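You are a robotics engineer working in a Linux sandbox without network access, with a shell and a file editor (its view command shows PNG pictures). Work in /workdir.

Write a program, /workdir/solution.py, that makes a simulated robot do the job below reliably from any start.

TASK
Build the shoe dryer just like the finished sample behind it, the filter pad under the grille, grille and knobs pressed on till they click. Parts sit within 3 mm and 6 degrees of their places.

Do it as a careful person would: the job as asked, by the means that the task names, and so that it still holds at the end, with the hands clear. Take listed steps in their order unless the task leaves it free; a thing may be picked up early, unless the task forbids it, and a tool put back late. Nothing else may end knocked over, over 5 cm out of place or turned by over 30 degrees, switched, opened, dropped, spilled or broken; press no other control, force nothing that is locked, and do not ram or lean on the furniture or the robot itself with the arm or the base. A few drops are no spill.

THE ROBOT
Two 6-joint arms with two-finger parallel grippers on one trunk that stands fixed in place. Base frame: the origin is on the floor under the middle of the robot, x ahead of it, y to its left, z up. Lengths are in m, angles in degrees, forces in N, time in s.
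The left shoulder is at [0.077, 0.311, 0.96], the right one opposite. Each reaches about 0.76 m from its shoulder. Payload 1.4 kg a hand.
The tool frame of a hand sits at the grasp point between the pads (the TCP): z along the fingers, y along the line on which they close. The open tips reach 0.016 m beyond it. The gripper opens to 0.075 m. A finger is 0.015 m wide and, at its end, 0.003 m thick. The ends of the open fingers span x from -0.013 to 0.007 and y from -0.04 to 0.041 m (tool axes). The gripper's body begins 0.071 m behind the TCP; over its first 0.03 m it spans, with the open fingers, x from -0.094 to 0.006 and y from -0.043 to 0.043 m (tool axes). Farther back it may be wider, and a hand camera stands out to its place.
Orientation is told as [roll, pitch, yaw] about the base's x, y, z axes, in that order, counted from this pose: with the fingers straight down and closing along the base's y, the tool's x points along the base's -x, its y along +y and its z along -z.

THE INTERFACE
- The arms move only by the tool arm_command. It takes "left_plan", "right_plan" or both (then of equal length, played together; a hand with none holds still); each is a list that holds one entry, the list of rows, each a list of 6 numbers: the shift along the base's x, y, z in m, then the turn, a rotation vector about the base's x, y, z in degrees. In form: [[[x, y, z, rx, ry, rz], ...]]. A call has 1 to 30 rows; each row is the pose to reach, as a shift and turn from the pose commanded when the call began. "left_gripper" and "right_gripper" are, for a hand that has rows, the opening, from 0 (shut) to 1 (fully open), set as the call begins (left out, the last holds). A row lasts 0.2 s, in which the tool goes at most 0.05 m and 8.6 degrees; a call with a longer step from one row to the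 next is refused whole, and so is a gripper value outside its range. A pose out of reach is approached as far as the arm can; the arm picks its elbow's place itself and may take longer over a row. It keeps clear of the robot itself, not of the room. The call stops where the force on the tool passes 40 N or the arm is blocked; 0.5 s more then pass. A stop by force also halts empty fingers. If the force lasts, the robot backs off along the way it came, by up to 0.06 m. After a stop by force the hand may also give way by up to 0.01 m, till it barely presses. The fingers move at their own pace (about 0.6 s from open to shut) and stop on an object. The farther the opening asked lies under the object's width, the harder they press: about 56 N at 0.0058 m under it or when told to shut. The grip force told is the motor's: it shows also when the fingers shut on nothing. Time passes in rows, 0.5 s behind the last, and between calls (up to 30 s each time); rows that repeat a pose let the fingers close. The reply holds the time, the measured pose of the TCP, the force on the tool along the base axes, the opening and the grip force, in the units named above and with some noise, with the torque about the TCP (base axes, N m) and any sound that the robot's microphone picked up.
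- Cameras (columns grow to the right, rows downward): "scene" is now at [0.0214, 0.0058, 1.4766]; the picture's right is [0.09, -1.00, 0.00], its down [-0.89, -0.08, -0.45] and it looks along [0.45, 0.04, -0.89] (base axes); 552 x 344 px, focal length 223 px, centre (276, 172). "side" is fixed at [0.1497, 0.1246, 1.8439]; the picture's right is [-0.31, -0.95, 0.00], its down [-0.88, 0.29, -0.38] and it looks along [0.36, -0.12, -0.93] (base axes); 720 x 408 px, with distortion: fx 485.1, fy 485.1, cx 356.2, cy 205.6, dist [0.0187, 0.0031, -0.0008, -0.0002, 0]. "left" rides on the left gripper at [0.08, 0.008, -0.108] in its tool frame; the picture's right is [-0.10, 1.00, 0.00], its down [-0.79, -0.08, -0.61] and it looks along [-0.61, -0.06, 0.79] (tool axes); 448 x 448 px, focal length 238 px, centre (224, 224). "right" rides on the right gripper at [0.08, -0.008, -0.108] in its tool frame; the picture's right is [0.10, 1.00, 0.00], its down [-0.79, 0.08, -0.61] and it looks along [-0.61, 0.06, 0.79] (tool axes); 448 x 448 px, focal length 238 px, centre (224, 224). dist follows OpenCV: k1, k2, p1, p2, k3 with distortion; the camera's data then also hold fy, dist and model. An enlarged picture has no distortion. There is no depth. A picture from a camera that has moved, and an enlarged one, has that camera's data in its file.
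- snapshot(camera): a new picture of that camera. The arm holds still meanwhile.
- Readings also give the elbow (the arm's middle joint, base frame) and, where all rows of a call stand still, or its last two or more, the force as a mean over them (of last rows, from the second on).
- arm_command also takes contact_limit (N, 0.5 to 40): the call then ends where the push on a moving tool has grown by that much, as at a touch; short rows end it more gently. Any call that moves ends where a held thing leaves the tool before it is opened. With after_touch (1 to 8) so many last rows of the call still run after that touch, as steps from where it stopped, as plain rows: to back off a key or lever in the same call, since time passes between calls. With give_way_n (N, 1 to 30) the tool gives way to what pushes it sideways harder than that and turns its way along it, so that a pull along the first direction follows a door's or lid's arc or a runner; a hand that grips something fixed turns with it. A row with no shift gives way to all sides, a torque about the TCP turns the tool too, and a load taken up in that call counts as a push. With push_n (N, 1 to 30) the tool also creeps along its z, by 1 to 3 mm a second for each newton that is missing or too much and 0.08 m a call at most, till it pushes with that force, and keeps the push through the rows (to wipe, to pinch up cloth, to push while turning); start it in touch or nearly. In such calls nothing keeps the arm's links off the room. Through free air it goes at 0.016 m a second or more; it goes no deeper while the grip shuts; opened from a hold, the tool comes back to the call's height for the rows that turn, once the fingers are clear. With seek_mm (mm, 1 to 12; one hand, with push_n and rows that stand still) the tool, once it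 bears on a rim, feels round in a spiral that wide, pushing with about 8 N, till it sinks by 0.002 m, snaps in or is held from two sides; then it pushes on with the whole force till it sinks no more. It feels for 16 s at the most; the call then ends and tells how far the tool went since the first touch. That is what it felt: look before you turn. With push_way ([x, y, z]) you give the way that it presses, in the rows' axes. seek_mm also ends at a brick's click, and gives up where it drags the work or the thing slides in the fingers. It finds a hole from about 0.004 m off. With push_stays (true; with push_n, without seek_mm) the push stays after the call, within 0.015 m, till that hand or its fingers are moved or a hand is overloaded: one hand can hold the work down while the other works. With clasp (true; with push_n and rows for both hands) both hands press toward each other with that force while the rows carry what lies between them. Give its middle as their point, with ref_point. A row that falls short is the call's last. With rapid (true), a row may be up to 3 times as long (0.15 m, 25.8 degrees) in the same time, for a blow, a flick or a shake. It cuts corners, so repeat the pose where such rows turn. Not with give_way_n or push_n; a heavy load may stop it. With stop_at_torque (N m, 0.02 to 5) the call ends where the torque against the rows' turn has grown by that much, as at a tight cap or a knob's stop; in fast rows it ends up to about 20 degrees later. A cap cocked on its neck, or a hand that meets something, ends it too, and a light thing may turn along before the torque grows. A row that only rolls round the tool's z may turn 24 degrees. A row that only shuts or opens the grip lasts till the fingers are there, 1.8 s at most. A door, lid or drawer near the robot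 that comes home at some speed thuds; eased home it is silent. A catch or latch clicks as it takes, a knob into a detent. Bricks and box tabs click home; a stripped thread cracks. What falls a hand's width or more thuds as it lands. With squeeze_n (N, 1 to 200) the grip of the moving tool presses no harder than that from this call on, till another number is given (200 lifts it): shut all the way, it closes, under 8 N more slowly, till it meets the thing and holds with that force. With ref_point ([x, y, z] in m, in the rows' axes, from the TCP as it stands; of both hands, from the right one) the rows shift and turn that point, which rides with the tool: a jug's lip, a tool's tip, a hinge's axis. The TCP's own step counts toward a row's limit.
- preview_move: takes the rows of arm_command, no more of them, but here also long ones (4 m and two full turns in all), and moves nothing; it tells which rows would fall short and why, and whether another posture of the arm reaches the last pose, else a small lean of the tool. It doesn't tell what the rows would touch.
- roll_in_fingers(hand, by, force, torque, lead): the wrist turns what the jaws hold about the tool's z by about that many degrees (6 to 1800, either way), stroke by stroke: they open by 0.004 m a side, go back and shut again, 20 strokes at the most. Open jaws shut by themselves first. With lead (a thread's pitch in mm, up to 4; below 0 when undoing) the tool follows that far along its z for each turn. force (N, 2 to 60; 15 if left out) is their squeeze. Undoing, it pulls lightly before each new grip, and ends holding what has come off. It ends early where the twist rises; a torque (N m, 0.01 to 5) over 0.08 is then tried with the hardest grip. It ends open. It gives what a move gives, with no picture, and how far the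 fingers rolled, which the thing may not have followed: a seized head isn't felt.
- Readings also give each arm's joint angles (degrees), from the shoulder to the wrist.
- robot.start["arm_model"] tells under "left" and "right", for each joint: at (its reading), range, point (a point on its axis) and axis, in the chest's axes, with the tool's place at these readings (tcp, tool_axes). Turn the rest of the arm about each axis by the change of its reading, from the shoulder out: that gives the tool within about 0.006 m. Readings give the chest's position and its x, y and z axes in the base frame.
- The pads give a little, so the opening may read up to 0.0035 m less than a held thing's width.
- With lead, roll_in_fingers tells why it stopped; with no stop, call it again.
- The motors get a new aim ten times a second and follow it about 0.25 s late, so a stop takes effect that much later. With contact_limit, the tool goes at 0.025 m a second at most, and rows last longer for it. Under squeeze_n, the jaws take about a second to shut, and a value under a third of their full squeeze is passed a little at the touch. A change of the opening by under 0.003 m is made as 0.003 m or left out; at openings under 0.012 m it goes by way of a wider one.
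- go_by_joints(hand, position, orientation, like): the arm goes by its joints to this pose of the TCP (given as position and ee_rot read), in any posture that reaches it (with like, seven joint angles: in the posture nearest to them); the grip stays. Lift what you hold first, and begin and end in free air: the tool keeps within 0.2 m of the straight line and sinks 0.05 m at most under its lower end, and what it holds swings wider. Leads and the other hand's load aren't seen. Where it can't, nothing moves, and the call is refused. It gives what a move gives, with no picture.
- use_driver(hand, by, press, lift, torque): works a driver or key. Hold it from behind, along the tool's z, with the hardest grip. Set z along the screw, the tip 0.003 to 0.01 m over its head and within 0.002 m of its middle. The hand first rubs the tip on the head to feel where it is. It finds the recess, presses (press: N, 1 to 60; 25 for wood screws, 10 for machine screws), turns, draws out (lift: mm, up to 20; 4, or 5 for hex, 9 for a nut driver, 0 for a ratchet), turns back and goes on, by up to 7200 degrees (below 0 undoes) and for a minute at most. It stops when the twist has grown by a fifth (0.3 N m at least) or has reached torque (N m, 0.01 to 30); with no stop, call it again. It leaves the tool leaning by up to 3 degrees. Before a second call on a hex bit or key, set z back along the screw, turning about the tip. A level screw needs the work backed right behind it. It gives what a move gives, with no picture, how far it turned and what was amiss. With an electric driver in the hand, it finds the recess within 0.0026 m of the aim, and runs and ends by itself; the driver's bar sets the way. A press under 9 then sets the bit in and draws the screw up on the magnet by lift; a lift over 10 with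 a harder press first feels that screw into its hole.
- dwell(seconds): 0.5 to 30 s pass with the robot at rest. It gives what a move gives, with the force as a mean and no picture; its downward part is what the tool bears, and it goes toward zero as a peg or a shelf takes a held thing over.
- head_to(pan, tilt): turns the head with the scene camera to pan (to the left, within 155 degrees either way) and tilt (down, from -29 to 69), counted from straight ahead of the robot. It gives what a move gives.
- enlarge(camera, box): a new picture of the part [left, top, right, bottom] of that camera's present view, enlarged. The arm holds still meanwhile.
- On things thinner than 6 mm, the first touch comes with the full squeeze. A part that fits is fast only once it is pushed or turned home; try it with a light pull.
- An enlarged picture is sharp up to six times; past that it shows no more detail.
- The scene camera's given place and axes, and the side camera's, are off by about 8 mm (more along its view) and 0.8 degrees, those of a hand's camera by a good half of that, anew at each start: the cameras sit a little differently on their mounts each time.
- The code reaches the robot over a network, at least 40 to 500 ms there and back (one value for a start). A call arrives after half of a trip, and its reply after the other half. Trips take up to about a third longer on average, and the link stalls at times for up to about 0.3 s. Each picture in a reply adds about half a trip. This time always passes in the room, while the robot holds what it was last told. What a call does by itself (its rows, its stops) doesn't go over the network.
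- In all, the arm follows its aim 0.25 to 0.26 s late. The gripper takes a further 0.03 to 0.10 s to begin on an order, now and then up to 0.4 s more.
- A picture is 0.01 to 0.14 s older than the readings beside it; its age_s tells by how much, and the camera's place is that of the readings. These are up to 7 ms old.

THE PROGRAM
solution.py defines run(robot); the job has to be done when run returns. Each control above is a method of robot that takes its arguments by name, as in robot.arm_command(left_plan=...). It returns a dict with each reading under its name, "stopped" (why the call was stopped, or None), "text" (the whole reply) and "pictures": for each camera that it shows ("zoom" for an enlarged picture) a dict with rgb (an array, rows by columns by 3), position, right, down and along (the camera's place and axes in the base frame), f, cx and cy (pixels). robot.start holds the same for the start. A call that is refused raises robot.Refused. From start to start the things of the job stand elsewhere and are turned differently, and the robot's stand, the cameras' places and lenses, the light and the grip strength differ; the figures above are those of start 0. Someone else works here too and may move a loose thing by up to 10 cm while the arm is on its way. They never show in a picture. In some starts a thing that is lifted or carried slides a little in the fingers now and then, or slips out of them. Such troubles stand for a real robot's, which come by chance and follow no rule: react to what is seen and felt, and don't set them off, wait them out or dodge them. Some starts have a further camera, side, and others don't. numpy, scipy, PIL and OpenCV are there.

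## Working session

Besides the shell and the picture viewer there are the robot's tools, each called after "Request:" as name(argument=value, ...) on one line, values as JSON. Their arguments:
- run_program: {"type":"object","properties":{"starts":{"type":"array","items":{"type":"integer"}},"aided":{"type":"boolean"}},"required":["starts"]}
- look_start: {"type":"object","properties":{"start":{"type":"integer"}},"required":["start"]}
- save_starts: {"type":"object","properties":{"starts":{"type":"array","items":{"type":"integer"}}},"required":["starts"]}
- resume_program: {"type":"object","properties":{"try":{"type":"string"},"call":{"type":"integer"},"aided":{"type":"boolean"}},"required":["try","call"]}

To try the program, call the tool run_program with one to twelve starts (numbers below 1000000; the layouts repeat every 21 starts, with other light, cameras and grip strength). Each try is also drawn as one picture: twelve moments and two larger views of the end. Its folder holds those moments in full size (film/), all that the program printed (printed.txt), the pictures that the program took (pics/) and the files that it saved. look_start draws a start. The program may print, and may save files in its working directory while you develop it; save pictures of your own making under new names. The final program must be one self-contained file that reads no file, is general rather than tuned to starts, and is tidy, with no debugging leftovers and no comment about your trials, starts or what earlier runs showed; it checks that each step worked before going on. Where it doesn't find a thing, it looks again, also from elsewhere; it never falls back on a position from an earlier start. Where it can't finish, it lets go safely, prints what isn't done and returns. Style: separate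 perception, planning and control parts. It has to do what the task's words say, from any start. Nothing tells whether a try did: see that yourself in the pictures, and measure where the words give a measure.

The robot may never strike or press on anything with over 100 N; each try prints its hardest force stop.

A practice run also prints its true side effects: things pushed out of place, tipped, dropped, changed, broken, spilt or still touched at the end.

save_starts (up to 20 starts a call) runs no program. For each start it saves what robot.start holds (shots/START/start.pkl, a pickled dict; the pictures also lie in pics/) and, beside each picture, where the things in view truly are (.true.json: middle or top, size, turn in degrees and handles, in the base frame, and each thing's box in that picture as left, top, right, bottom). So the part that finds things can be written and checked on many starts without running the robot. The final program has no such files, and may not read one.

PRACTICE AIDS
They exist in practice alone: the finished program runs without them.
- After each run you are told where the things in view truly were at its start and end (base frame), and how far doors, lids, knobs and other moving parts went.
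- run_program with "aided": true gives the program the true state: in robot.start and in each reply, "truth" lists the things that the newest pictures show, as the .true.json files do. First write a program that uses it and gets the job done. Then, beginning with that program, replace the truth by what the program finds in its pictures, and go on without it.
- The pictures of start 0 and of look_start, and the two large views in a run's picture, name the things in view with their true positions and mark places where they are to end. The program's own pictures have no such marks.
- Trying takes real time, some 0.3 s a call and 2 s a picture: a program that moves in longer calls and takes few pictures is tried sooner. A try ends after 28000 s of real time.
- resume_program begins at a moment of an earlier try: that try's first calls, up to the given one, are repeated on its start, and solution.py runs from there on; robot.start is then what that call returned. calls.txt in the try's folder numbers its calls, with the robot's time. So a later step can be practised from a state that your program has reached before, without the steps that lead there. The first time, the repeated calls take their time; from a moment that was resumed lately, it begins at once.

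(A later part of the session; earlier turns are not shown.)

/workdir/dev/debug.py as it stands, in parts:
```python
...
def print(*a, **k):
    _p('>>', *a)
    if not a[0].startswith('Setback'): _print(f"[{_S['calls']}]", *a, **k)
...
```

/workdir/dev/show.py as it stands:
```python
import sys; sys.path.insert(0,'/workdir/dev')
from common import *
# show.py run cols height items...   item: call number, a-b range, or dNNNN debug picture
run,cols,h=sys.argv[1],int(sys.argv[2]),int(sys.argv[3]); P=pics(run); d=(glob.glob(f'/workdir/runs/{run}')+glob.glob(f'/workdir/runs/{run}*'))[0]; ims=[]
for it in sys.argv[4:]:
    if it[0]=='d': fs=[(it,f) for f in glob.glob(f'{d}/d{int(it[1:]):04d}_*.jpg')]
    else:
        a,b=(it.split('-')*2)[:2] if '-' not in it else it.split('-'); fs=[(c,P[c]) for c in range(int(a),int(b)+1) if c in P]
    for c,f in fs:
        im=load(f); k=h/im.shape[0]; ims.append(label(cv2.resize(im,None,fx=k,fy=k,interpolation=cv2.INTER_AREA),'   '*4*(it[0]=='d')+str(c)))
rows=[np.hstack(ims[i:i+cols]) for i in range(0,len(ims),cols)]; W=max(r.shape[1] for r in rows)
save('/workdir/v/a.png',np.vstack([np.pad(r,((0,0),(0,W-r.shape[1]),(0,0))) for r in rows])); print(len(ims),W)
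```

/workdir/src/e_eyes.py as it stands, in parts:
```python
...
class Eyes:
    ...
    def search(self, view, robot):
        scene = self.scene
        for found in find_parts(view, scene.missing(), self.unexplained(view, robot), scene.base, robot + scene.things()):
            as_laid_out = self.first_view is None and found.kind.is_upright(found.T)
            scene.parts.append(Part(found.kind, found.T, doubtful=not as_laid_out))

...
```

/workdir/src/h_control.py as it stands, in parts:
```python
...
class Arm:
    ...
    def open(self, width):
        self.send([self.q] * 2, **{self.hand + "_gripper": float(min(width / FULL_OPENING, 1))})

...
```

View /workdir/v/a.png

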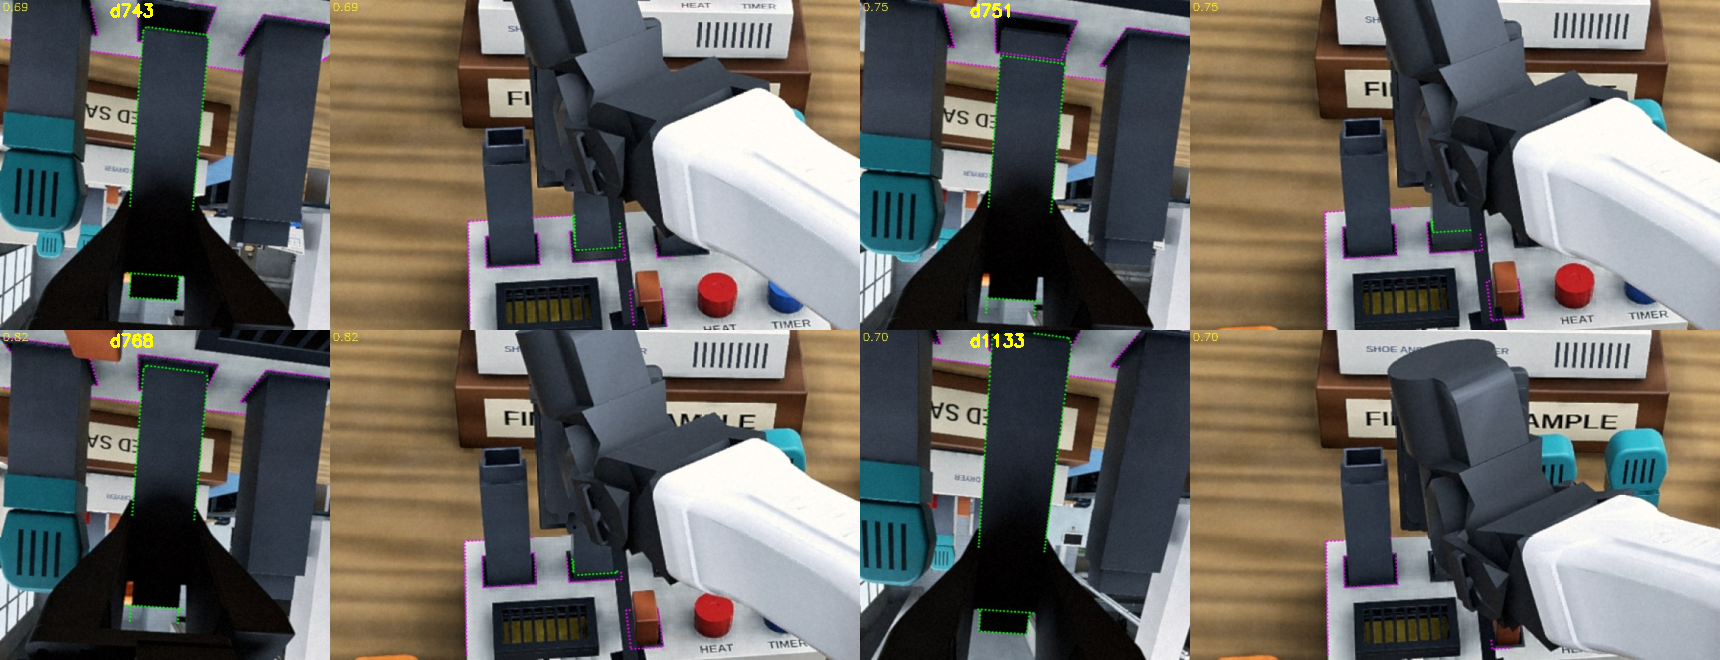

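```bash
cd /workdir; cat > dev/stats.py <<'E'
import sys,re,glob,numpy as np,collections
np.set_printoptions(precision=1,suppress=True,linewidth=200)
rows=collections.defaultdict(list)
for d in sys.argv[1:]:
  for f in sorted(glob.glob(f'/workdir/runs/{d}*/log.txt')):
    kind=None
    for l in open(f):
        m=re.search(r'== (\w+ \w+) (\w+) .*tilt (-?\d+)>(-?\d+)',l)
        if m: kind=m[1]; tilt=int(m[4]); n=0; cur=[]; rows[kind].append((f.split('/')[-2][4:].replace('start',''),tilt,cur))
        m=re.search(r' lower .* (True|False) \[(.*)\]',l)
        if m: cur.append(('Y' if m[1]=='True' else 'n')+(f'({np.hypot(*map(float,m[2].split())):.0f})' if ('knob' in kind or 'grille' in kind) else ''))
for k,v in rows.items():
    print(k, ' '.join(f"{t}:{''.join(c)}" for s,t,c in v if c))
E
python3 dev/stats.py 021 020 019; ls dev; sed -n 1,200p src/b_robot.py
```

```text
filter pad 30:nnY 10:Y 30:Y 45:YnYYnn 5:Y 30:Y 45:nnY 0:Y 30:nnY 20:Y 45:YY 0:Y 30:Y
filter grille 10:Y(0) 10:Y(1) 30:n(27) 5:Y(1) 30:Y(2) 35:Y(1) 10:Y(0) 30:Y(1) 10:Y(1) 35:Y(1) 10:Y(1) 30:Y(2)
heat knob 15:Y(0) -5:Y(1) 25:Y(1) 35:Y(2) 50:Y(21) 0:Y(1) 40:Y(0) 35:Y(0) 45:Y(5) 40:Y(1)
timer knob -40:Y(0) 15:Y(0) 30:Y(1) 20:Y(1) 25:Y(1) 0:Y(0) 25:Y(0) 15:Y(2)
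cedar block 5:Y 15:Y 30:Y 35:nnY 55:Y 45:nn 25:Y 10:Y 35:nYYY 25:Y
short duct 35:Y 15:Y 50:nnY 20:Y 35:Y 30:Y 45:nnY 45:Y 20:Y 30:Y 40:Y 35:Y 30:Y 20:Y 45:YY 40:Y 30:Y 30:Y
mitten nozzle 25:Y 20:Y 45:Y 60:Y 40:nY 35:Y 50:Y 45:Y 35:Y 20:Y 45:Y 40:Y 25:Y 25:Y 50:Y 40:YYYY 40:Y 35:Y
shoe nozzle 40:Y 50:Y 60:Y 40:Y 40:Y 50:Y 55:Y 55:Y 15:Y 15:Y 55:Y 50:Y 40:Y 35:Y 55:Y 45:Y 50:Y
long duct 30:Y 50:Y 25:Y 45:Y 40:Y 50:Y 55:nnY 55:nnnnnn 60:nnn 75:n 55:nnY 10:Y 20:Y 55:Y 45:Y 35:Y 30:Y 55:Y 55:YY 40:Y 45:Y
bases.pkl
build.sh
cams6.pkl
cams6b.pkl
common.py
debug.py
dv.py
e1.py
e2.py
e3.py
e4.py
e5.py
e6.py
e7.py
e8.py
ed.py
k0.py
k1.py
k2.py
k3.py
layouts.py
lib0.py
lib1.py
m0.py
m1.py
m10.py
m2.py
m3.py
m4.py
m5.py
m6.py
m7.py
m8.py
m9.py
plan_all.sh
rec.py
show.py
stats.py
survey.pkl
t1.py
t10.py
t11.py
t12.py
t13.py
t14.py
t15.py
t16.py
t17.py
t2.py
t20.py
t21.py
t22.py
t23.py
t24.py
t25.py
t26.py
t27.py
t3.py
t4.py
t5.py
t6.py
t7.py
t8.py
t9.py
views7.pkl
views7b.pkl
vis0.py
x1.py
SIDES = {"left": 1, "right": -1}
UPPER_ARM, FOREARM, WRIST, HAND = 0.264, (0.245, 0, 0.06), 0.074, (0.044, 0, 0.1663)
TOOL_DOWN = rot(1, np.pi)
STRAIGHT = -np.arctan2(FOREARM[0], FOREARM[2])   # the elbow's angle in a stretched arm


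def shoulder_of(side):
    return shift(0.06, 0.3 * side, 0.96)


def chain(side, q):
    """Frames of the shoulder, upper arm, forearm, wrist and tool for joint angles along q's last axis."""
    q = np.moveaxis(q, -1, 0)
    shoulder = shoulder_of(side) @ rot(2, q[0]) @ shift(x=0.02)
    upper = shoulder @ rot(1, q[1])
    fore = upper @ shift(z=UPPER_ARM) @ rot(1, q[2])
    wrist = fore @ shift(*FOREARM) @ rot(1, q[3])
    return shoulder, upper, fore, wrist, wrist @ shift(x=WRIST) @ rot(2, q[4]) @ rot(0, q[5]) @ rot(1, np.pi / 2) @ shift(*HAND)


def solve(side, T):
    """Joint angles for tool poses. Out of reach, the arm points toward them, nearly stretched."""
    flange = inv(shoulder_of(side)) @ T @ inv(shift(*HAND)) @ rot(1, -np.pi / 2)
    x, y, z = np.moveaxis(flange[..., :3, 3], -1, 0)
    swing = np.arctan2(y, x)
    M = rot(2, -swing) @ flange
    pitch = (np.arctan2(-M[..., 2, 0], M[..., 0, 0]) + np.pi / 2) % (2 * np.pi) - np.pi / 2
    out, up = np.hypot(x, y) - 0.02 - WRIST * np.cos(pitch), z + WRIST * np.sin(pitch)
    fore = norm(np.array(FOREARM))
    stretch = (out ** 2 + up ** 2 - UPPER_ARM ** 2 - fore ** 2) / (2 * UPPER_ARM * fore)
    bend = np.arccos(np.clip(stretch, -1, np.cos(5 * DEG)))
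    lean = np.arctan2(out, up) - np.arctan2(fore * np.sin(bend), UPPER_ARM + fore * np.cos(bend))
    elbow = bend + STRAIGHT
    yaw, roll = np.arcsin(np.clip(M[..., 1, 0], -1, 1)), np.arctan2(-M[..., 1, 2], M[..., 1, 1])
    return np.stack([swing, lean, elbow, pitch - lean - elbow, yaw, roll], -1)


def finger_shape(side):
    """A finger in the tool's frame, with its inner face at y = 0."""
    tip, kink, root, foot = (rect(6 - back, thick, z, (6 + back) / 2, side * thick / 2)
                             for back, thick, z in ((-6, 3, 14), (-26, 8.5, -12), (-47, 18, -40), (-94, 28, -62)))
    return Shape(sharp=[np.vstack([tip, kink]), np.vstack([kink, root]), np.vstack([root, foot])])


FINGERS = {side: finger_shape(side) for side in (-1, 1)}
PALM = Shape(sharp=[cuboid(100, 90, -104, -62, -44), cylinder(33, -200, -104, -44, sides=12)])
CAMERA_ARM = Shape(sharp=[cuboid(90, 20, -132, -114, 35), cuboid(30, 44, -136, -110, 92)])
LINKS = [Shape(sharp=[cuboid(110, 110, -75, 40, -10)]),
         Shape(sharp=[cuboid(70, 84, -30, 290)]),
         Shape(sharp=[cuboid(130, 100, -40, 95, 25), cuboid(200, 70, 25, 95, 180)]),
         Shape(sharp=[cuboid(140, 70, -35, 95, 38)])]
TRUNK = Shape(sharp=[cuboid(270, 880, 840, 895, 25), cuboid(90, 90, 895, 1400, -20)])

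# For collision checks, the hand as spheres (x, y, z, radius). A finger's y counts from its inner face.
FINGER_SPHERES = MM * np.array([(x, r, z, r) for z, r, xs in (
    (13.5, 1.5, (-5, 5)), (5, 2.5, (-10, 3.5)), (-3, 3.5, (-17, -7, 2)), (-13, 4.5, (-24, -12, 1)),
    (-25, 6.5, (-30, -16, -2)), (-39, 9, (-40, -22, -4)), (-57, 13, (-76, -52, -30, -8))) for x in xs])
HAND_SPHERES = MM * np.array([(x, y, -84, 24) for x in (-72, -44, -16) for y in (-22, 22)]
                             + [(-44, 0, z, 36) for z in (-120, -150, -180)]
                             + [(x, 0, -122, 15) for x in (10, 35, 60)] + [(87, y, -118, 20) for y in (-8, 8)])
FOREARM_SPHERES = MM * np.array([(x, 0, 60, 42) for x in (85, 125, 165, 205, 245)])
WRIST_SPHERES = MM * np.array([(37, 0, 0, 40), (74, 0, 55, 45)])


def hand_spheres(opening):
    """The hand's spheres in the tool's frame, for an opening or an array of them."""
    finger = FINGER_SPHERES + np.multiply.outer(opening, [0, 0.5, 0, 0])[..., None, :]
    body = np.broadcast_to(HAND_SPHERES, finger.shape[:-2] + HAND_SPHERES.shape)
    return np.concatenate([finger, finger * [1, -1, 1, 1], body], -2)


def carried(T, spheres):
    centres = apply(T, spheres[..., :3])
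    return np.concatenate([centres, np.broadcast_to(spheres[..., 3:], centres.shape[:-1] + (1,))], -1)


def hand_things(tool, opening):
    return [(FINGERS[side], tool @ shift(y=side * opening / 2)) for side in FINGERS] + [(PALM, tool)]


def fingertips(opening):
    tips = [solid + [0, side * opening / 2, 0] for side in FINGERS for solid in FINGERS[side].solids[:2]]
    return Shape(smooth=np.array(tips) / MM)


class ArmModel:
    """Where an arm truly is for given readings. Its errors are learnt from its camera's views."""

    # Errors: the six joints' zeros, the sag of three joints per metre of lever, the arm's root, the camera's mount.
    PRIOR = np.r_[np.array([1.5, 2, 2, 3, 3, 3, 1.5, 1.5, 1.5]) * DEG, spread(15, [0.3, 0.3, 1]), spread([4, 4, 7], 0.5)]
    UNEXPLAINED = spread(0.7, 0.2)
    TCP_DOUBT = np.array([0.3, 0.5, 1.5]) * MM

    def __init__(self, side, lens, ahead):
        self.side, self.lens = side, lens
        self.errors, self.covariance = np.zeros(len(self.PRIOR)), np.diag(self.PRIOR ** 2)
        self.sightings, self.tcps = [], []
        self.face(ahead)

    def face(self, ahead):
        """Keeps the arm on the side of the work, since the room behind the robot is unknown."""
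        self.ahead = ahead
        self.low = np.array([max(ahead / DEG - 105, -145), -45, -64, -88, -88, -118]) * DEG
        self.high = np.array([min(ahead / DEG + 105, 145), 116, 80, 88, 88, 118]) * DEG

    def slack(self, q):
        """How far the joints are from their limits."""
        return np.minimum(q - self.low, self.high - q).min(-1)

    def bias(self, q, errors):
        _, upper, fore, wrist, tool = chain(self.side, q)
        hand = (tool @ shift(-0.044, 0, -0.1))[..., :2, 3]
        outward = np.stack([np.cos(q[..., 0]), np.sin(q[..., 0])], -1)
        levers = np.stack([((hand - joint[..., :2, 3]) * outward).sum(-1) for joint in (upper, fore, wrist)], -1)
        return errors[:6] + (levers * errors[6:9]) @ np.eye(6)[1:4]

    def root(self, errors):
        return shoulder_of(self.side) @ twist(errors[9:15]) @ inv(shoulder_of(self.side))

    def frames(self, q, errors=None):
        errors = self.errors if errors is None else errors
        return [self.root(errors) @ frame for frame in chain(self.side, q + self.bias(q, errors))]

    def tool(self, q):
        return self.frames(q)[-1]

    def camera(self, q, errors=None):
        errors = self.errors if errors is None else errors
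        return self.frames(q, errors)[-1] @ self.lens @ twist(errors[15:])

    @property
    def mount(self):
        """The camera's pose in the tool's frame."""
        return self.lens @ twist(self.errors[15:])

    def joints_at(self, camera):
        return self.joints(camera @ inv(self.mount))

    def joints(self, T):
        """The readings at which the tool truly has these poses. Out of reach, they lie beyond the limits."""
        true = solve(self.side, inv(self.root(self.errors)) @ T)
        return true - self.bias(true - self.errors[:6], self.errors)

    def things(self, q, opening):
        frames = self.frames(q)
        return hand_things(frames[-1], opening) + list(zip(LINKS, frames))

    def link_spheres(self, q):
        _, _, fore, wrist, _ = self.frames(q)
        return np.concatenate([carried(fore, FOREARM_SPHERES), carried(wrist, WRIST_SPHERES)], -2)

    def doubt(self, q, T):
        """Covariance, in its own frame, of where a thing at T will appear to the camera."""
        seen = inv(self.camera(q)) @ T
        steps = np.eye(len(self.errors)) * 1e-5
        J = np.array([untwist(inv(T) @ self.camera(q, self.errors + step) @ seen) for step in steps]).T / 1e-5
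        return J @ self.covariance @ J.T + np.diag(self.UNEXPLAINED ** 2)

    def learn(self, q, base, seen, information):
        """Takes in that the base, standing at `base`, had the pose `seen` in the camera's frame."""
        covariance = inv(information + np.eye(6)) + np.diag(self.UNEXPLAINED ** 2)
        self.sightings.append((q, inv(base), seen, np.linalg.cholesky(inv(covariance)).T))
        self.refit()

    def learn_tcp(self, seen):
        """Takes in where the TCP lies in the camera's frame."""
        self.tcps.append(seen)
        self.refit()

    def refit(self):
        qs, into_base, seens, weights = map(np.array, zip(*self.sightings))

        def misfit(scaled):
            errors = scaled * self.PRIOR
            off = into_base @ self.camera(qs, errors) @ seens
            off = np.c_[off[:, :3, 3], Rotation.from_matrix(off[:, :3, :3]).as_rotvec()]
            tcp = np.reshape(self.tcps, (-1, 3)) - inv(self.lens @ twist(errors[15:]))[:3, 3]
            return np.r_[np.einsum("nij,nj->ni", weights, off).ravel(), (tcp / self.TCP_DOUBT).ravel(), scaled]

        result = least_squares(misfit, self.errors / self.PRIOR, loss="soft_l1", f_scale=2.5)
        self.errors = result.x * self.PRIOR
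        self.covariance = inv(result.jac.T @ result.jac) * np.outer(self.PRIOR, self.PRIOR)
```

```bash
cd /workdir; sed -n 75,260p src/b_models.py
```

```text
HOUSING = cuboid(249.8, 123.7, -46, 0)
BASE = Shape(sharp=[HOUSING], smooth=[cylinder(2.85, 0, 12, *p, sides=12) for p in PINS],
             dark=[(rect(w, d, 0.5, x, y), UP) for w, d, x, y in OPENINGS], pits=np.array(OPENINGS) - [4, 4, 0, 0])
SAMPLE = Shape(sharp=[HOUSING], dark=[(rect(72, 44, 6, *WELL), UP)]
               + [(rect(3.2, 27, -61.9, 51.3 + 7 * i, -23.5)[:, [0, 2, 1]], (0, -1, 0)) for i in range(9)])


def duct_shape(height):
    body = np.vstack([rect(29.2, 21.2, 0), cuboid(31.85, 23.9, 2.8, height - SPIGOT)])
    return Shape(sharp=[body, cuboid(26, 18, height - SPIGOT, height)], dark=[(rect(23, 15, height), UP)])


def shoe_shape():
    profile = [(9.8, 17), (-9.7, 17), (-31, 31.5), (-31, 38.5), (-28, 42.7), (5.7, 42.7), (9.8, 37.7)]
    return Shape(sharp=[cuboid(34, 26, 0, 16)], smooth=[rounded(prism(profile, 28, 0), 3)],
                 vents=[(rect(20, 2.4, 46, 0, 6 * i - 23), UP) for i in range(5)])


def mitten_shape():
    half = [(14.4, 18.3), (17.9, 35.8), (15.1, 50.2), (9.6, 55)]
    head = rounded(prism(half + [(-x, z) for x, z in half], 15.8, 1), 3)
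    vents = [(rect(2.4, 23.2, side * 11.2, 6 * i - 9, 37.5)[:, [0, 2, 1]], (0, side, 0))
             for side in (-1, 1) for i in range(4)]
    return Shape(sharp=[cuboid(34, 26, 0, 15.8)], smooth=[head], vents=vents)


def block_shape(w, d, h, r):
    inset = r * (1 - np.sqrt(0.5))
    return Shape(smooth=[rounded(cuboid(w - 2 * r, d - 2 * r, r, h - r), r)],
                 ridges=[cuboid(w - 2 * inset, d - 2 * inset, inset, h - inset)])


def grille_shape():
    return Shape(sharp=[cuboid(72, 43.8, 0, 11.8)], lines=[(rect(58.2, 29.8, 11.8), UP)])


@dataclass(eq=False)
class Kind:
    """A kind of part. Its frame lies in the middle of its foot, z upward."""
    name: str
    shape: Shape
    colour: str
    grips: list            # (closing axis, width in mm, pinch point in mm, cost)
    turns: int = 2         # it looks the same after a full turn divided by this
    flips: bool = False    # it looks the same upside down
    entry: float = 0       # how far it slides in or on before it is seated
    drop: float = 0        # how much of that way it falls, since the fingers can't follow
    squeeze: float = 200
    clicks: bool = False
    faces: tuple = ()      # what tells top (1) from bottom (-1): (side, light spots, dark spots, head start)

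    @property
    def flip(self):
        return shift(z=self.shape.high[2]) @ rot(0, np.pi)

    @cached_property
    def twins(self):
        """Poses in its own frame in which it looks the same."""
        turns = rot(2, np.arange(self.turns) * 2 * np.pi / self.turns)
        return np.concatenate([turns, turns @ self.flip]) if self.flips else turns

    def uprightness(self, T):
        return (T @ self.twins)[:, 2, 2].max()

    def is_upright(self, T):
        return self.uprightness(T) > np.cos(10 * DEG)

    def rest_like(self, T):
        """The way of resting that is nearest to the pose T."""
        rests = np.concatenate([rest @ self.twins for rest in self.rests])
        return rests[(rests[:, 2, :3] @ T[2, :3]).argmax()]

    def tools(self, skews, tilts):
        """Tool poses on it, in its own frame, with its width between the fingers and the cost of each."""
        tilts, grips = rot(1, np.pi + np.array(tilts) * DEG) @ shift(z=-PINCH), {}
        for (axis, width, point, cost), twin, side, skew in itertools.product(self.grips, self.twins, (0, 180), skews):
            hand = twin @ shift(*np.array(point) * MM) @ rot(2, (side + skew + 90 * (axis == "x")) * DEG)
            span = 2 * abs(apply(inv(hand), self.shape.points)[:, 1]).max() if skew else width * MM
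            if not skew or span < FULL_OPENING - 0.008:
                grips[tuple(hand[:3, [1, 3]].ravel().round(4) + 0.0)] = hand @ tilts, span, cost + abs(skew) / 20
        tools, widths, costs = zip(*grips.values())
        return np.concatenate(tools), np.repeat(widths, len(tilts)), np.repeat(costs, len(tilts))

    @cached_property
    def grasps(self):
        return self.tools([0], range(0, 360, 5))

    @cached_property
    def skewed_grasps(self):
        """Grasps that aren't square to its faces: only good for fetching it from where no other reaches."""
        return self.tools([-42, -30, -16, 16, 30, 42], range(-70, -15, 3))

    def stances(self, ups, apart):
        """Its poses on a level top, middle over the origin, with each direction up that isn't like an earlier one."""
        chosen, poses = np.empty((0, 3)), []
        for up in ups:
            if (self.twins[:, :3, :3] @ up @ chosen.T).max(initial=-1) < np.cos(apart * DEG):
                chosen, T = np.vstack([chosen, up]), twist(np.r_[0, 0, 0, turn_between(up, UP)])
                poses.append(shift(*-(T[:2, :3] @ self.shape.middle), -self.shape.lowest(T)) @ T)
        return poses

    @cached_property
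    def rests(self):
        """The ways in which it can lie on a level top, upright first."""
        hull, ups = ConvexHull(self.shape.points), [np.array(UP, float)]
        centre = np.mean([solid.mean(0) for solid in self.shape.solids], axis=0)
        depth = -(hull.equations @ np.r_[centre, 1])
        for k in np.argsort(depth):
            up = -hull.equations[k, :3]
            lowest_nearby = depth[hull.equations[:, :3] @ up < -0.97].min() > depth[k] - 1e-6
            if lowest_nearby and (hull.equations @ np.r_[centre - depth[k] * up, 1]).max() < 1e-5:
                ups.append(up)
        return self.stances(ups, 21)

    @cached_property
    def leans(self):
        """The ways in which it can lean on other things."""
        return self.stances(directions(400), 14)


def across(x, y, z, cost=0.0):
    return [("x", x, (0, 0, z), cost), ("y", y, (0, 0, z), cost)]


def duct(name, height, best):
    grips = across(32, 24, best) + across(32, 24, height - 21, 0.25) + across(32, 24, height - 7, 0.9)
    return Kind(name, duct_shape(height), "grey", grips, entry=0.02)


def knob(name, colour):
    shape = Shape(sharp=[cylinder(13.6, 0, 18)], dark=[(circle(4, 0), (0, 0, -1))])
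    grips = [("x", 27.6, (0, 0, 12.5), 0), ("x", 27.6, (0, 0, 5.5), 1)]
    faces = (1, circle(8, 18), circle(8, 18), 0.25), (-1, circle(8, 0), circle(1.8, 0), 0)
    return Kind(name, shape, colour, grips, turns=24, entry=0.011, clicks=True, faces=faces)


def slats(side, z):
    """The grille's slats lie just under its top, and so deep inside when it is seen from below."""
    spots = np.array([(x, y, z) for x in range(-16, 17, 8) for y in range(-6, 7, 3)])
    return side, spots, np.vstack([spots + [2.6, 0, 0], spots - [2.6, 0, 0]]), 0


DUCTS = LONG_DUCT, SHORT_DUCT = duct("long duct", 134, 86), duct("short duct", 94, 58)
SHOE = Kind("shoe nozzle", shoe_shape(), "orange",
            [("x", 34, (0, -3, 31), 0), ("y", 47, (0, -10.5, 36), 0.1), ("x", 34, (0, -25, 38), 0.8),
             ("x", 34, (0, 5, 38), 0.8), ("y", 47, (9, -10.5, 37), 0.9), ("y", 47, (-9, -10.5, 37), 0.9)],
            turns=1, entry=0.014)
SHOE_REVERSED = shift(y=-0.022) @ rot(2, np.pi)   # from above, it looks nearly the same like this
MITTEN = Kind("mitten nozzle", mitten_shape(), "teal",
              across(42, 22, 36) + [("x", 39, (0, 0, 47), 0.8), ("y", 22, (0, 0, 51), 0.6), ("y", 22, (12, 0, 46), 0.8)],
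              entry=0.014)
PAD = Kind("filter pad", block_shape(60, 31.9, 18.1, 2.5), "yellow", across(60, 32, 16) + [("y", 32, (18, 0, 16), 1.2)],
           flips=True, entry=0.02, drop=0.014, squeeze=8)
CEDAR = Kind("cedar block", block_shape(16, 27.9, 45, 1.6), "brown",
             across(16, 28, 35) + across(16, 28, 42, 0.7) + [("x", 16, (0, 7, 41), 0.9), ("y", 28, (5, 0, 36), 1)],
             flips=True, entry=0.02)
GRILLE = Kind("filter grille", grille_shape(), "grey",
              [("y", 44, (0, 0, 11), 0), ("x", 72, (0, 0, 11), 1.2), ("y", 44, (22, 0, 11), 1.6),
               ("y", 44, (22, 0, 1), 1.6)], entry=0.002, clicks=True, faces=(slats(1, 11.2), slats(-1, 8.8)))
HEAT_KNOB, TIMER_KNOB = knob("heat knob", "red"), knob("timer knob", "blue")
DRYER_BASE = Kind("dryer base", BASE, "white", [], turns=1)
SAMPLE_BASE = Kind("sample's base", SAMPLE, "white", [], turns=1)

# Boxes of hue (degrees), saturation and value, in pictures that are balanced on the white base.
COLOURS = {
    "orange": [((14, 34), (0.62, 1), (0.2, 1)), ((25, 44), (0.55, 1), (0.88, 1))],
    "teal": [((172, 202), (0.35, 1), (0.04, 1))],
    "yellow": [((44, 68), (0.4, 1), (0.2, 1))],
    "brown": [((6, 23), (0.42, 1), (0.05, 0.9))],
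    "red": [((-20, 7), (0.45, 1), (0.08, 1))],
    "blue": [((207, 245), (0.4, 1), (0.1, 1))],
    "grey": [((-180, 180), (0, 0.17), (0, 0.6)), ((190, 290), (0, 0.45), (0, 0.72))],
    "white": [((-180, 180), (0, 0.17), (0.45, 1))],
}
# The hands' cameras also see the parts in deep shade and, at a flat angle, with glare.
SHADE_AND_GLARE = {
    "orange": [((4, 22), (0.75, 1), (0, 0.7))],
    "teal": [((162, 202), (0.35, 1), (0, 0.4))],
    "yellow": [((37, 68), (0.55, 1), (0, 0.7))],
    "brown": [((2, 23), (0.55, 1), (0, 0.4))],
    "red": [((-22, 9), (0.55, 1), (0, 0.4)), ((-30, 0), (0.1, 1), (0.7, 1))],
    "blue": [((207, 250), (0.5, 1), (0, 0.4)), ((207, 245), (0.2, 1), (0.7, 1))],
}
HAND_COLOURS = {name: boxes + SHADE_AND_GLARE.get(name, []) for name, boxes in COLOURS.items()}
```

```bash
cd /workdir; for s in 1010 1014; do echo "--- $s"; grep -E '>>|!!|DROP|identify|suspect|==' runs/021_start$s/log.txt | grep -v "snap" | sed -E 's/ t=[0-9]+ real=[0-9]+//; s/\.[0-9]( |\])/\1/g' | cut -c1-150; done
```

```text
--- 1010
[46] == filter pad right seat cost 1 w 32 tilt 10>10 from [499 -301 741] to [496 -37 771]
[79] == filter grille right seat cost 1 w 44 tilt 10>10 from [402 -24 741] to [496 -37 791]
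[134] == heat knob right seat cost 1 w 28 tilt -5>-5 from [394 141 741] to [497 -155 792]
[171] == timer knob right seat cost 1 w 28 tilt 0>0 from [514 -487 741] to [498 -205 792]
[174] >> Setback: the timer knob isn't where it was.
[184] identify timer knob 0.85 at [465 -460 751] tilt 1 e[-1. 1 1] t0 1s
[185] == timer knob right seat cost 1 w 28 tilt -1>0 from [465 -460 742] to [498 -205 792]
[195] DROP timer knob [467. -461 801]
[197] >> Setback: the timer knob has left the fingers.
[207] identify timer knob 0.83 at [475 -501 750] tilt 179 e[-0 0 0] t180 1s
[208] == timer knob right table cost 7 w 28 tilt -1>0 from [475 -501 759] to [367 11 759]
[233] identify timer knob 0.95 at [367 12 752] tilt 180 e[-0 1 2.] t180 1s
[234] == timer knob left table cost 5 w 28 tilt -40>51 from [367 12 761] to [365. 19 754]
[257] >> Setback: the left arm doesn't follow its command.
[264] == timer knob left table cost 8 w 28 tilt 3>0 from [370 10 755] to [386. 171 759]
[289] identify timer knob 0.92 at [386 168 752] tilt 180 e[-1 1 2] t179 1s
[291] == timer knob left table cost 5 w 28 tilt -40>50 from [386 168 761] to [364 99 754]
[304] !! [] stopped in row 8 (left hand): the force on the tool passed its limit at 40 N (the readings are from after the stop); the commanded pose is
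[304] >> Setback: the left arm was stopped (stopped in row 8 (left hand): the force on the tool passed its limit at 40 N (the readings are from after 
[311] == timer knob left table cost 8 w 28 tilt 2>0 from [389 169 754] to [386. 171 759]
[336] identify timer knob 0.95 at [383 167 753] tilt 180 e[-1 2 3] t179 1s
[338] == timer knob left table cost 5 w 28 tilt -40>50 from [383 167 762] to [364 99 754]
[355] !! [] stopped in row 7 (left hand): the force on the tool passed its limit at 44 N (the readings are from after the stop); the commanded pose is
[355] >> Setback: the left arm was stopped (stopped in row 7 (left hand): the force on the tool passed its limit at 44 N (the readings are from after 
[366] identify timer knob 0.95 at [383 167 753] tilt 180 e[-1 2 3] t179 1s
[368] == timer knob left table cost 6 w 28 tilt -40>50 from [383 168. 762] to [364 99 754]
[380] !! [] stopped in row 8 (left hand): the force on the tool passed its limit at 41 N (the readings are from after the stop); the commanded pose is
[380] >> Setback: the left arm was stopped (stopped in row 8 (left hand): the force on the tool passed its limit at 41 N (the readings are from after 
[387] == timer knob left table cost 8 w 28 tilt 2>0 from [386 167 754] to [386. 171 759]
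[411] identify timer knob 0.93 at [385 169. 753] tilt 180 e[-1 1 3.] t180 1s
[413] == timer knob left table cost 6 w 28 tilt -40>51 from [385 169. 762] to [365. 19 754]
[426] >> Setback: the left arm doesn't follow its command.
[433] == timer knob left table cost 8 w 28 tilt 5>0 from [389 168 754] to [386. 171 759]
[457] identify timer knob 0.96 at [379 168 753] tilt 180 e[-1 -0 3] t180 1s
[459] == timer knob left table cost 7 w 28 tilt -40>50 from [379 168 762] to [364 99 754]
[486] identify timer knob 0.95 at [361 88 757] tilt 91 e[-1 1 2] t90 1s
[488] == timer knob right seat cost 1 w 28 tilt 51>-40 from [358 96 757] to [498 -205 792]
[537] == cedar block right seat cost 1 w 16 tilt 5>5 from [484 -375 741] to [497 -107 771]
[585] == short duct right seat cost 1 w 32 tilt 15>15 from [338. -123 741] to [559 -137 771]
[595] DROP short duct [438 -107 846]
[596] !! ['heard: thud'] None
[597] >> Setback: the short duct has left the fingers.
[607] identify short duct 0.87 at [351 -78 753] tilt 90 e[0 -0. 0] t90 2s
[608] == short duct right seat cost 1 w 32 tilt 35>35 from [613 -410 741] to [559 -137 771]
[657] == short duct left table cost 2 w 32 tilt -30>60 from [393 -57 754] to [366 91 741]
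[683] identify short duct 0.85 at [365 96 789.] tilt 0 e[0 2 0] t0 1s
[684] == short duct right seat cost 1 w 32 tilt 15>15 from [365 95 742.] to [560 -199 771]
[724] == mitten nozzle right seat cost 1 w 42 tilt 25>25 from [341 -311 741] to [559 -137 851]
[759] == mitten nozzle left table cost 3 w 22 tilt 15>15 from [559 117 741] to [366 91 741]
[763] >> Setback: the mitten nozzle isn't where it was.
[775] identify mitten nozzle 0.95 at [557 118 771] tilt 0 e[-0 1 1] t0 1s
[777] == mitten nozzle left table cost 3 w 22 tilt 20>20 from [557 118 742] to [366 91 741]
[804] == mitten nozzle right seat cost 1 w 42 tilt 20>20 from [367 85 741] to [560 -199 851]
[846] == shoe nozzle right table cost 2 w 47 tilt 35>35 from [656 -44 741] to [386. 182. 741]
[868] == long duct right seat cost 1 w 32 tilt 30>30 from [419 -309 741] to [558 -13 771]
[901] == long duct left seat cost 1 w 32 tilt 50>50 from [541 177 741] to [558 -75 771]
[950] == shoe nozzle right seat cost 1 w 34 tilt 40>40 from [387 180 741] to [558 -13 891]
[991] >> Setback: the shoe nozzle can't be lined up with its seat.
[1004] == shoe nozzle right seat cost 1 w 34 tilt 40>40 from [458 104 741] to [558 -13 891]
[1059] == shoe nozzle left table cost 2 w 34 tilt 0>0 from [450 307 741] to [386 142. 741]
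[1081] == shoe nozzle right seat cost 1 w 34 tilt 30>30 from [387 142 741] to [558 -75 891]
[1092] DROP shoe nozzle [386 131 791]
[1094] >> Setback: the shoe nozzle has left the fingers.
[1106] identify shoe nozzle 0.91 at [393 97 758] tilt 56 e[-0 -0 2] t56 3s
[1108] == shoe nozzle left table cost 2 w 34 tilt -16>40 from [395 122 754] to [405 222 741]
[1136] identify shoe nozzle 0.89 at [401 211 766] tilt 1 e[-2 2 2.] t0 3s
[1138] == shoe nozzle right seat cost 1 w 34 tilt 50>50 from [401 221 743] to [558 -75 891]
[1172] >> end cpu=305 809MB
[1172] >> The shoe dryer is built.
--- 1014
[46] == filter pad right seat cost 1 w 60 tilt 25>25 from [378 -255 751] to [476 45 781]
[56] DROP filter pad [372 -258. 788]
[58] >> Setback: the filter pad has left the fingers.
[68] identify filter pad 0.87 at [368 -259 761] tilt 2 e[-3 0 1] t0 1s
[69] == filter pad right seat cost 2 w 60 tilt 47>45 from [369 -259. 752] to [476 45 781]
[205] >> Setback: the filter pad doesn't go home.
[219] == filter pad left seat cost 1 w 32 tilt 5>5 from [393 138 751] to [476 45 781]
[260] == filter grille left seat cost 1 w 44 tilt 5>5 from [325 35 751] to [476 45 801]
[295] == heat knob left seat cost 1 w 28 tilt 25>25 from [325 218 751] to [475 -72 802]
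[330] == timer knob right seat cost 1 w 28 tilt 0>0 from [386 -498 751] to [475 -122 802]
[340] DROP timer knob [471 -347 838]
[342] >> Setback: the timer knob has left the fingers.
[399] identify timer knob 0.08 at [442 -292 765] tilt 90 e[-31 53 -41] t0 6s
[400] == cedar block right seat cost 1 w 16 tilt 15>15 from [442 -291 751] to [476 -24 781]
[435] == short duct right seat cost 1 w 24 tilt 40>40 from [669 -217 751] to [537 -56. 781]
[445] DROP short duct [591 -124 820]
[447] >> Setback: the short duct has left the fingers.
[457] identify short duct 0.91 at [548 -197 763] tilt 90 e[-0 0 -0] t90 2s
[458] == short duct left seat cost 1 w 32 tilt 50>50 from [421 353 751] to [537 -56. 781]
[531] == mitten nozzle right table cost 1 w 42 tilt 0>0 from [497. -214 751] to [308 76 751]
[541] DROP mitten nozzle [310 76 801]
[543] >> Setback: the mitten nozzle has left the fingers.
[554] identify mitten nozzle 0.86 at [410 109 780] tilt 180 e[-1 -0 -0] t178 2s
[556] == short duct right table cost 2 w 32 tilt 40>-50 from [580 -163. 763] to [345 -263 751]
[580] identify short duct 0.89 at [346. -258 800.] tilt 1 e[-201 -62 36] t90 2s
[581] == short duct right seat cost 1 w 32 tilt 20>20 from [345 -259 753.] to [537 -118. 781]
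[612] == mitten nozzle left seat cost 1 w 42 tilt 45>45 from [422. 420 751] to [537 -56. 861]
[667] == mitten nozzle right table cost 4 w 42 tilt 30>30 from [410 109 809] to [329 156 809]
[693] identify mitten nozzle 0.90 at [332. 155 780] tilt 180 e[-0 -0 -0] t180 2s
[694] == mitten nozzle right table cost 3 w 42 tilt 50>-37 from [332 155 809] to [345 -26 765]
[719] identify mitten nozzle 0.94 at [328 -0 764] tilt 92 e[-0 -0 1.] t93 2s
[720] == mitten nozzle right seat cost 2 w 42 tilt -32>60 from [345 -24 765] to [537 -118. 861]
[759] == long duct left seat cost 1 w 32 tilt 25>25 from [474 317 751] to [538 68. 781]
[797] == long duct left seat cost 1 w 24 tilt 45>45 from [291 -138. 751] to [538 6. 781]
[847] == shoe nozzle left seat cost 1 w 34 tilt 30>30 from [507 210 751] to [538 68. 901]
[857] DROP shoe nozzle [481 207 910]
[858] !! ['heard: thud'] None
[859] >> Setback: the shoe nozzle has left the fingers.
[870] identify shoe nozzle 0.94 at [387 294 778] tilt 179 e[-1. 2 4.] t180 2s
[872] == shoe nozzle right table cost 2 w 34 tilt 0>0 from [478 -358 751] to [299 82 751]
[887] >> Setback: the shoe nozzle isn't in the fingers as planned.
[894] suspect timer knob [470 -295 751] e[0. 11 0.] t180
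[897] identify shoe nozzle 0.87 at [488 -348 768] tilt 90 e[-0 0 -0] t90 2s
[901] identify timer knob 0.96 at [469 -307 760.] tilt 180 e[-1 0 -0] t180 1s
[902] == timer knob right table cost 7 w 28 tilt 0>0 from [469 -307 769.] to [308 56 769]
[928] identify timer knob 0.96 at [307 57 762] tilt 180 e[-2 1 1] t179 1s
[929] == timer knob left table cost 6 w 28 tilt -40>51 from [307 57 771] to [304 -94 765]
[947] !! [] stopped in row 8 (left hand): the force on the tool passed its limit at 40 N (the readings are from after the stop); the commanded pose is
[947] >> Setback: the left arm was stopped (stopped in row 8 (left hand): the force on the tool passed its limit at 40 N (the readings are from after 
[954] == timer knob left table cost 8 w 28 tilt 3>0 from [310 56. 767] to [329 136 769]
[977] identify timer knob 0.94 at [325. 132 761] tilt 180 e[-1 -0 0] t179 1s
[978] == timer knob left table cost 6 w 28 tilt -40>50 from [325 132 770] to [309 65 765]
[989] !! [] stopped in row 8 (left hand): the force on the tool passed its limit at 44 N (the readings are from after the stop); the commanded pose is
[989] >> Setback: the left arm was stopped (stopped in row 8 (left hand): the force on the tool passed its limit at 44 N (the readings are from after 
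[996] == timer knob left table cost 8 w 28 tilt 5>0 from [327. 133 767] to [530 335 769]
[1020] identify timer knob 0.99 at [528 327 760] tilt 180 e[-0 0 0] t180 1s
[1021] == timer knob left table cost 6 w 28 tilt -40>50 from [528 327 769] to [309 65 765]
[1034] >> Setback: the left arm doesn't follow its command.
[1041] == timer knob left table cost 8 w 28 tilt 2>0 from [530 328 767] to [530 335 769]
[1064] identify timer knob 0.98 at [526 326 760] tilt 180 e[-0 -0 0] t180 1s
[1065] == timer knob left table cost 6 w 28 tilt -40>50 from [526 326 769] to [309 65 765]
[1078] >> Setback: the left arm doesn't follow its command.
[1085] == timer knob left table cost 8 w 28 tilt -2>0 from [528 328 767] to [329 136 769]
[1110] identify timer knob 0.95 at [323 134 761] tilt 180 e[-0 -0 0] t179 1s
[1111] == timer knob left table cost 6 w 28 tilt -40>50 from [323 134 770] to [309 65 765]
[1126] !! [] stopped in row 8 (left hand): the force on the tool passed its limit at 42 N (the readings are from after the stop); the commanded pose i
[1126] >> Setback: the left arm was stopped (stopped in row 8 (left hand): the force on the tool passed its limit at 42 N (the readings are from after
[1133] == timer knob left table cost 8 w 28 tilt 3>0 from [325 135. 768] to [530 335 769]
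[1156] identify timer knob 0.97 at [529. 328 760] tilt 180 e[0 0 0] t180 1s
[1157] == timer knob left table cost 7 w 28 tilt 0>0 from [529. 328 769] to [530 335 769]
[1182] identify timer knob 0.96 at [528 331 760] tilt 180 e[0. -0 0] t180 1s
[1183] == timer knob left table cost 7 w 28 tilt -40>50 from [528 331 769] to [309 65 765]
[1197] >> Setback: the left arm doesn't follow its command.
[1204] == timer knob left table cost 8 w 28 tilt -2>0 from [529 331 768] to [329 136 769]
[1229] identify timer knob 0.93 at [325 134 760] tilt 180 e[-1 0 0] t180 1s
[1230] == timer knob left table cost 6 w 28 tilt -40>50 from [325 134 769] to [309 65 765]
[1239] !! [] stopped in row 8 (left hand): the force on the tool passed its limit at 43 N (the readings are from after the stop); the commanded pose i
[1239] >> Setback: the left arm was stopped (stopped in row 8 (left hand): the force on the tool passed its limit at 43 N (the readings are from after
[1246] == timer knob left table cost 7 w 28 tilt 4>0 from [325 133 769] to [530 335 769]
[1269] identify timer knob 0.99 at [529 327 760] tilt 180 e[0 -0 0] t180 1s
[1270] == timer knob left table cost 7 w 28 tilt -40>50 from [529 327 769] to [309 65 765]
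[1283] >> Setback: the left arm doesn't follow its command.
[1290] == timer knob left table cost 8 w 28 tilt -2>0 from [532 329 768.] to [329 136 769]
[1315] identify timer knob 0.94 at [327 132 761] tilt 179 e[-1 0 0] t180 1s
[1316] == timer knob left table cost 7 w 28 tilt -40>50 from [327 132 770] to [309 65 765]
[1325] !! [] stopped in row 8 (left hand): the force on the tool passed its limit at 41 N (the readings are from after the stop); the commanded pose i
[1325] >> Setback: the left arm was stopped (stopped in row 8 (left hand): the force on the tool passed its limit at 41 N (the readings are from after
[1332] == shoe nozzle left table cost 3 w 34 tilt -41>49 from [384 300 801] to [425 318 764]
[1355] identify shoe nozzle 0.90 at [426 294 775] tilt 90 e[38 2 1] t180 2s
[1356] == shoe nozzle left seat cost 1 w 34 tilt -35>55 from [421 316 765] to [538 68. 901]
[1357] >> Setback: there is no clear way for the arm.
[1361] == shoe nozzle left seat cost 2 w 34 tilt -30>60 from [424 317 765] to [538 68. 901]
[1399] == shoe nozzle right table cost 4 w 47 tilt 50>50 from [465 -337 768.] to [348 251 768]
[1425] identify shoe nozzle 0.91 at [352 276 771] tilt 89 e[-35 -16 -2] t180 2s
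[1427] == shoe nozzle left table cost 2 w 47 tilt -39>50 from [350 251 771] to [437 407 751]
[1450] identify shoe nozzle 0.92 at [428 409. 775] tilt 1 e[39 117 1] t180 2s
[1451] == shoe nozzle left seat cost 1 w 34 tilt 39>40 from [434 400 752] to [538 6. 901]
[1505] >> end cpu=387 839MB
[1505] >> Not done: timer knob.
```

```bash
cd /workdir; awk -F'[][]' '($2>=234 && $2<=264)||($2>=291&&$2<=311)||($2>=338&&$2<=358)||($2>=459&&$2<=470)' runs/021_start1010/log.txt | cut -c1-400; ls runs/021_start1010 | grep -v '^[drs][0-9]' ; sed -n '250,258p;296,305p' runs/021_start1010/calls.txt | cut -c1-330
```

```text
[234] == timer knob left table cost 5.6 w 28 tilt -40>51 from [367.9 12.3 761.2] to [365. 19.9 754.7] t=477 real=550
[237] look 0.86 moved [-2.6 -1.8 -2.8 -1.7 -0.1 0.3] e[-3.4 -0.1 -0.8] t180 tool err 
[244] look 0.87 moved [-0.7 -0.8 -1.6 0.3 0.1 0.1] e[-4.2 -0.8 -2.3] t180 tool err [-1.2 -1.7 -4.6 0.2 -0.3 -0.3]
[251] look 0.94 moved [-0.7 -0.4 -0.9 -1.5 0.4 -0.1] e[-5. -1.5 -3.2] t180 tool err [-2.5 -0.6 -4.6 -1.4 0.2 -0.5]
[257] >> Setback: the left arm doesn't follow its command.
[264] == timer knob left table cost 8.2 w 28 tilt 3>0 from [370.7 10.9 755.9] to [386. 171.5 759.2] t=546 real=611
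[291] == timer knob left table cost 5.3 w 28 tilt -40>50 from [386.6 168.9 761.9] to [364.1 99.9 754.7] t=612 real=679
[294] look 0.88 moved [-4.4 -1. -3.8 -4.6 0.7 -0.2] e[-6. -0.3 -1.1] t179 tool err 
[301] look 0.85 moved [-0.5 -1.3 -3.6 2.6 -0. 0.4] e[-6.5 -1.2 -4.7] t179 tool err [-2.8 -3.4 -12.8 3.6 0.4 -0.]
[304] !! [] stopped in row 8 (left hand): the force on the tool passed its limit at 40 N (the readings are from after the stop); the commanded pose is now the measured one
[304] >> Setback: the left arm was stopped (stopped in row 8 (left hand): the force on the tool passed its limit at 40 N (the readings are from after the stop); the commanded pose is now the measured one).
[311] == timer knob left table cost 8.3 w 28 tilt 2>0 from [389.9 169.2 754.5] to [386. 171.5 759.2] t=659 real=731
[338] == timer knob left table cost 5.8 w 28 tilt -40>50 from [383.2 167.9 762.3] to [364.1 99.9 754.7] t=730 real=814
[341] look 0.85 moved [-4.7 -1.1 -3.9 -4. -1.4 -0.5] e[-6.4 0.7 -0.7] t179 tool err 
[348] look 0.85 moved [-0.8 -2.2 -3.6 2.2 0.8 -0.2] e[-7.4 -1.1 -4.3] t179 tool err [-3.8 -5.5 -10.5 2.4 -0.2 -1.5]
[354] look 0.92 moved [-1.8 -0.5 -3.2 -1.9 0.2 -0.3] e[-9.2 -1.9 -7.5] t179 tool err [-2.1 -2.6 -5.3 -2.2 -0.4 -0.6]
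[355] !! [] stopped in row 7 (left hand): the force on the tool passed its limit at 44 N (the readings are from after the stop); the commanded pose is now the measured one
[355] >> Setback: the left arm was stopped (stopped in row 7 (left hand): the force on the tool passed its limit at 44 N (the readings are from after the stop); the commanded pose is now the measured one).
[459] == timer knob left table cost 7.2 w 28 tilt -40>50 from [379.7 168.1 762.3] to [364.1 99.9 754.7] t=1046 real=1149
[462] look 0.84 moved [-4.1 -0.8 -3.9 0.3 0. -0.6] e[-5.6 -1.1 -0.8] t180 tool err 
[466] look 0.87 moved [-0.2 -0.3 -1. -0.7 -0.2 1.2] e[-5.7 -1.5 -1.8] t180 tool err [0.7 -1.6 -1.9 -0.5 -0.2 1.5]
[469] hold 0.86 [0.9 0.1 0.5 0. 1.3 0.] w 0.0262
calls.txt
film
film.png
log.txt
pics
printed.txt
solution.py
250 521.7 s arm_command
251 521.9 s enlarge
252 524.3 s arm_command
253 526.6 s arm_command
254 529.0 s arm_command
255 531.3 s arm_command
256 533.6 s arm_command
257 535.9 s arm_command
258 537.2 s arm_command
296 633.3 s arm_command
297 635.6 s arm_command
298 637.9 s arm_command
299 640.2 s arm_command
300 642.5 s arm_command
301 642.7 s enlarge
302 645.3 s arm_command
303 647.6 s arm_command
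304 650.3 s arm_command
305 651.6 s arm_command
```

```bash
cd /workdir; ls runs/021_start1010/film | head -20; python3 dev/show.py 021_start1010 3 400 d237 d244 d251 d294 d301 d466
```

```text
00_0s.png
01_77s.png
02_141s.png
03_226s.png
04_355s.png
05_557s.png
06_787s.png
07_1030s.png
08_1273s.png
09_1571s.png
10_1941s.png
11_2332s.png
6 1200
```

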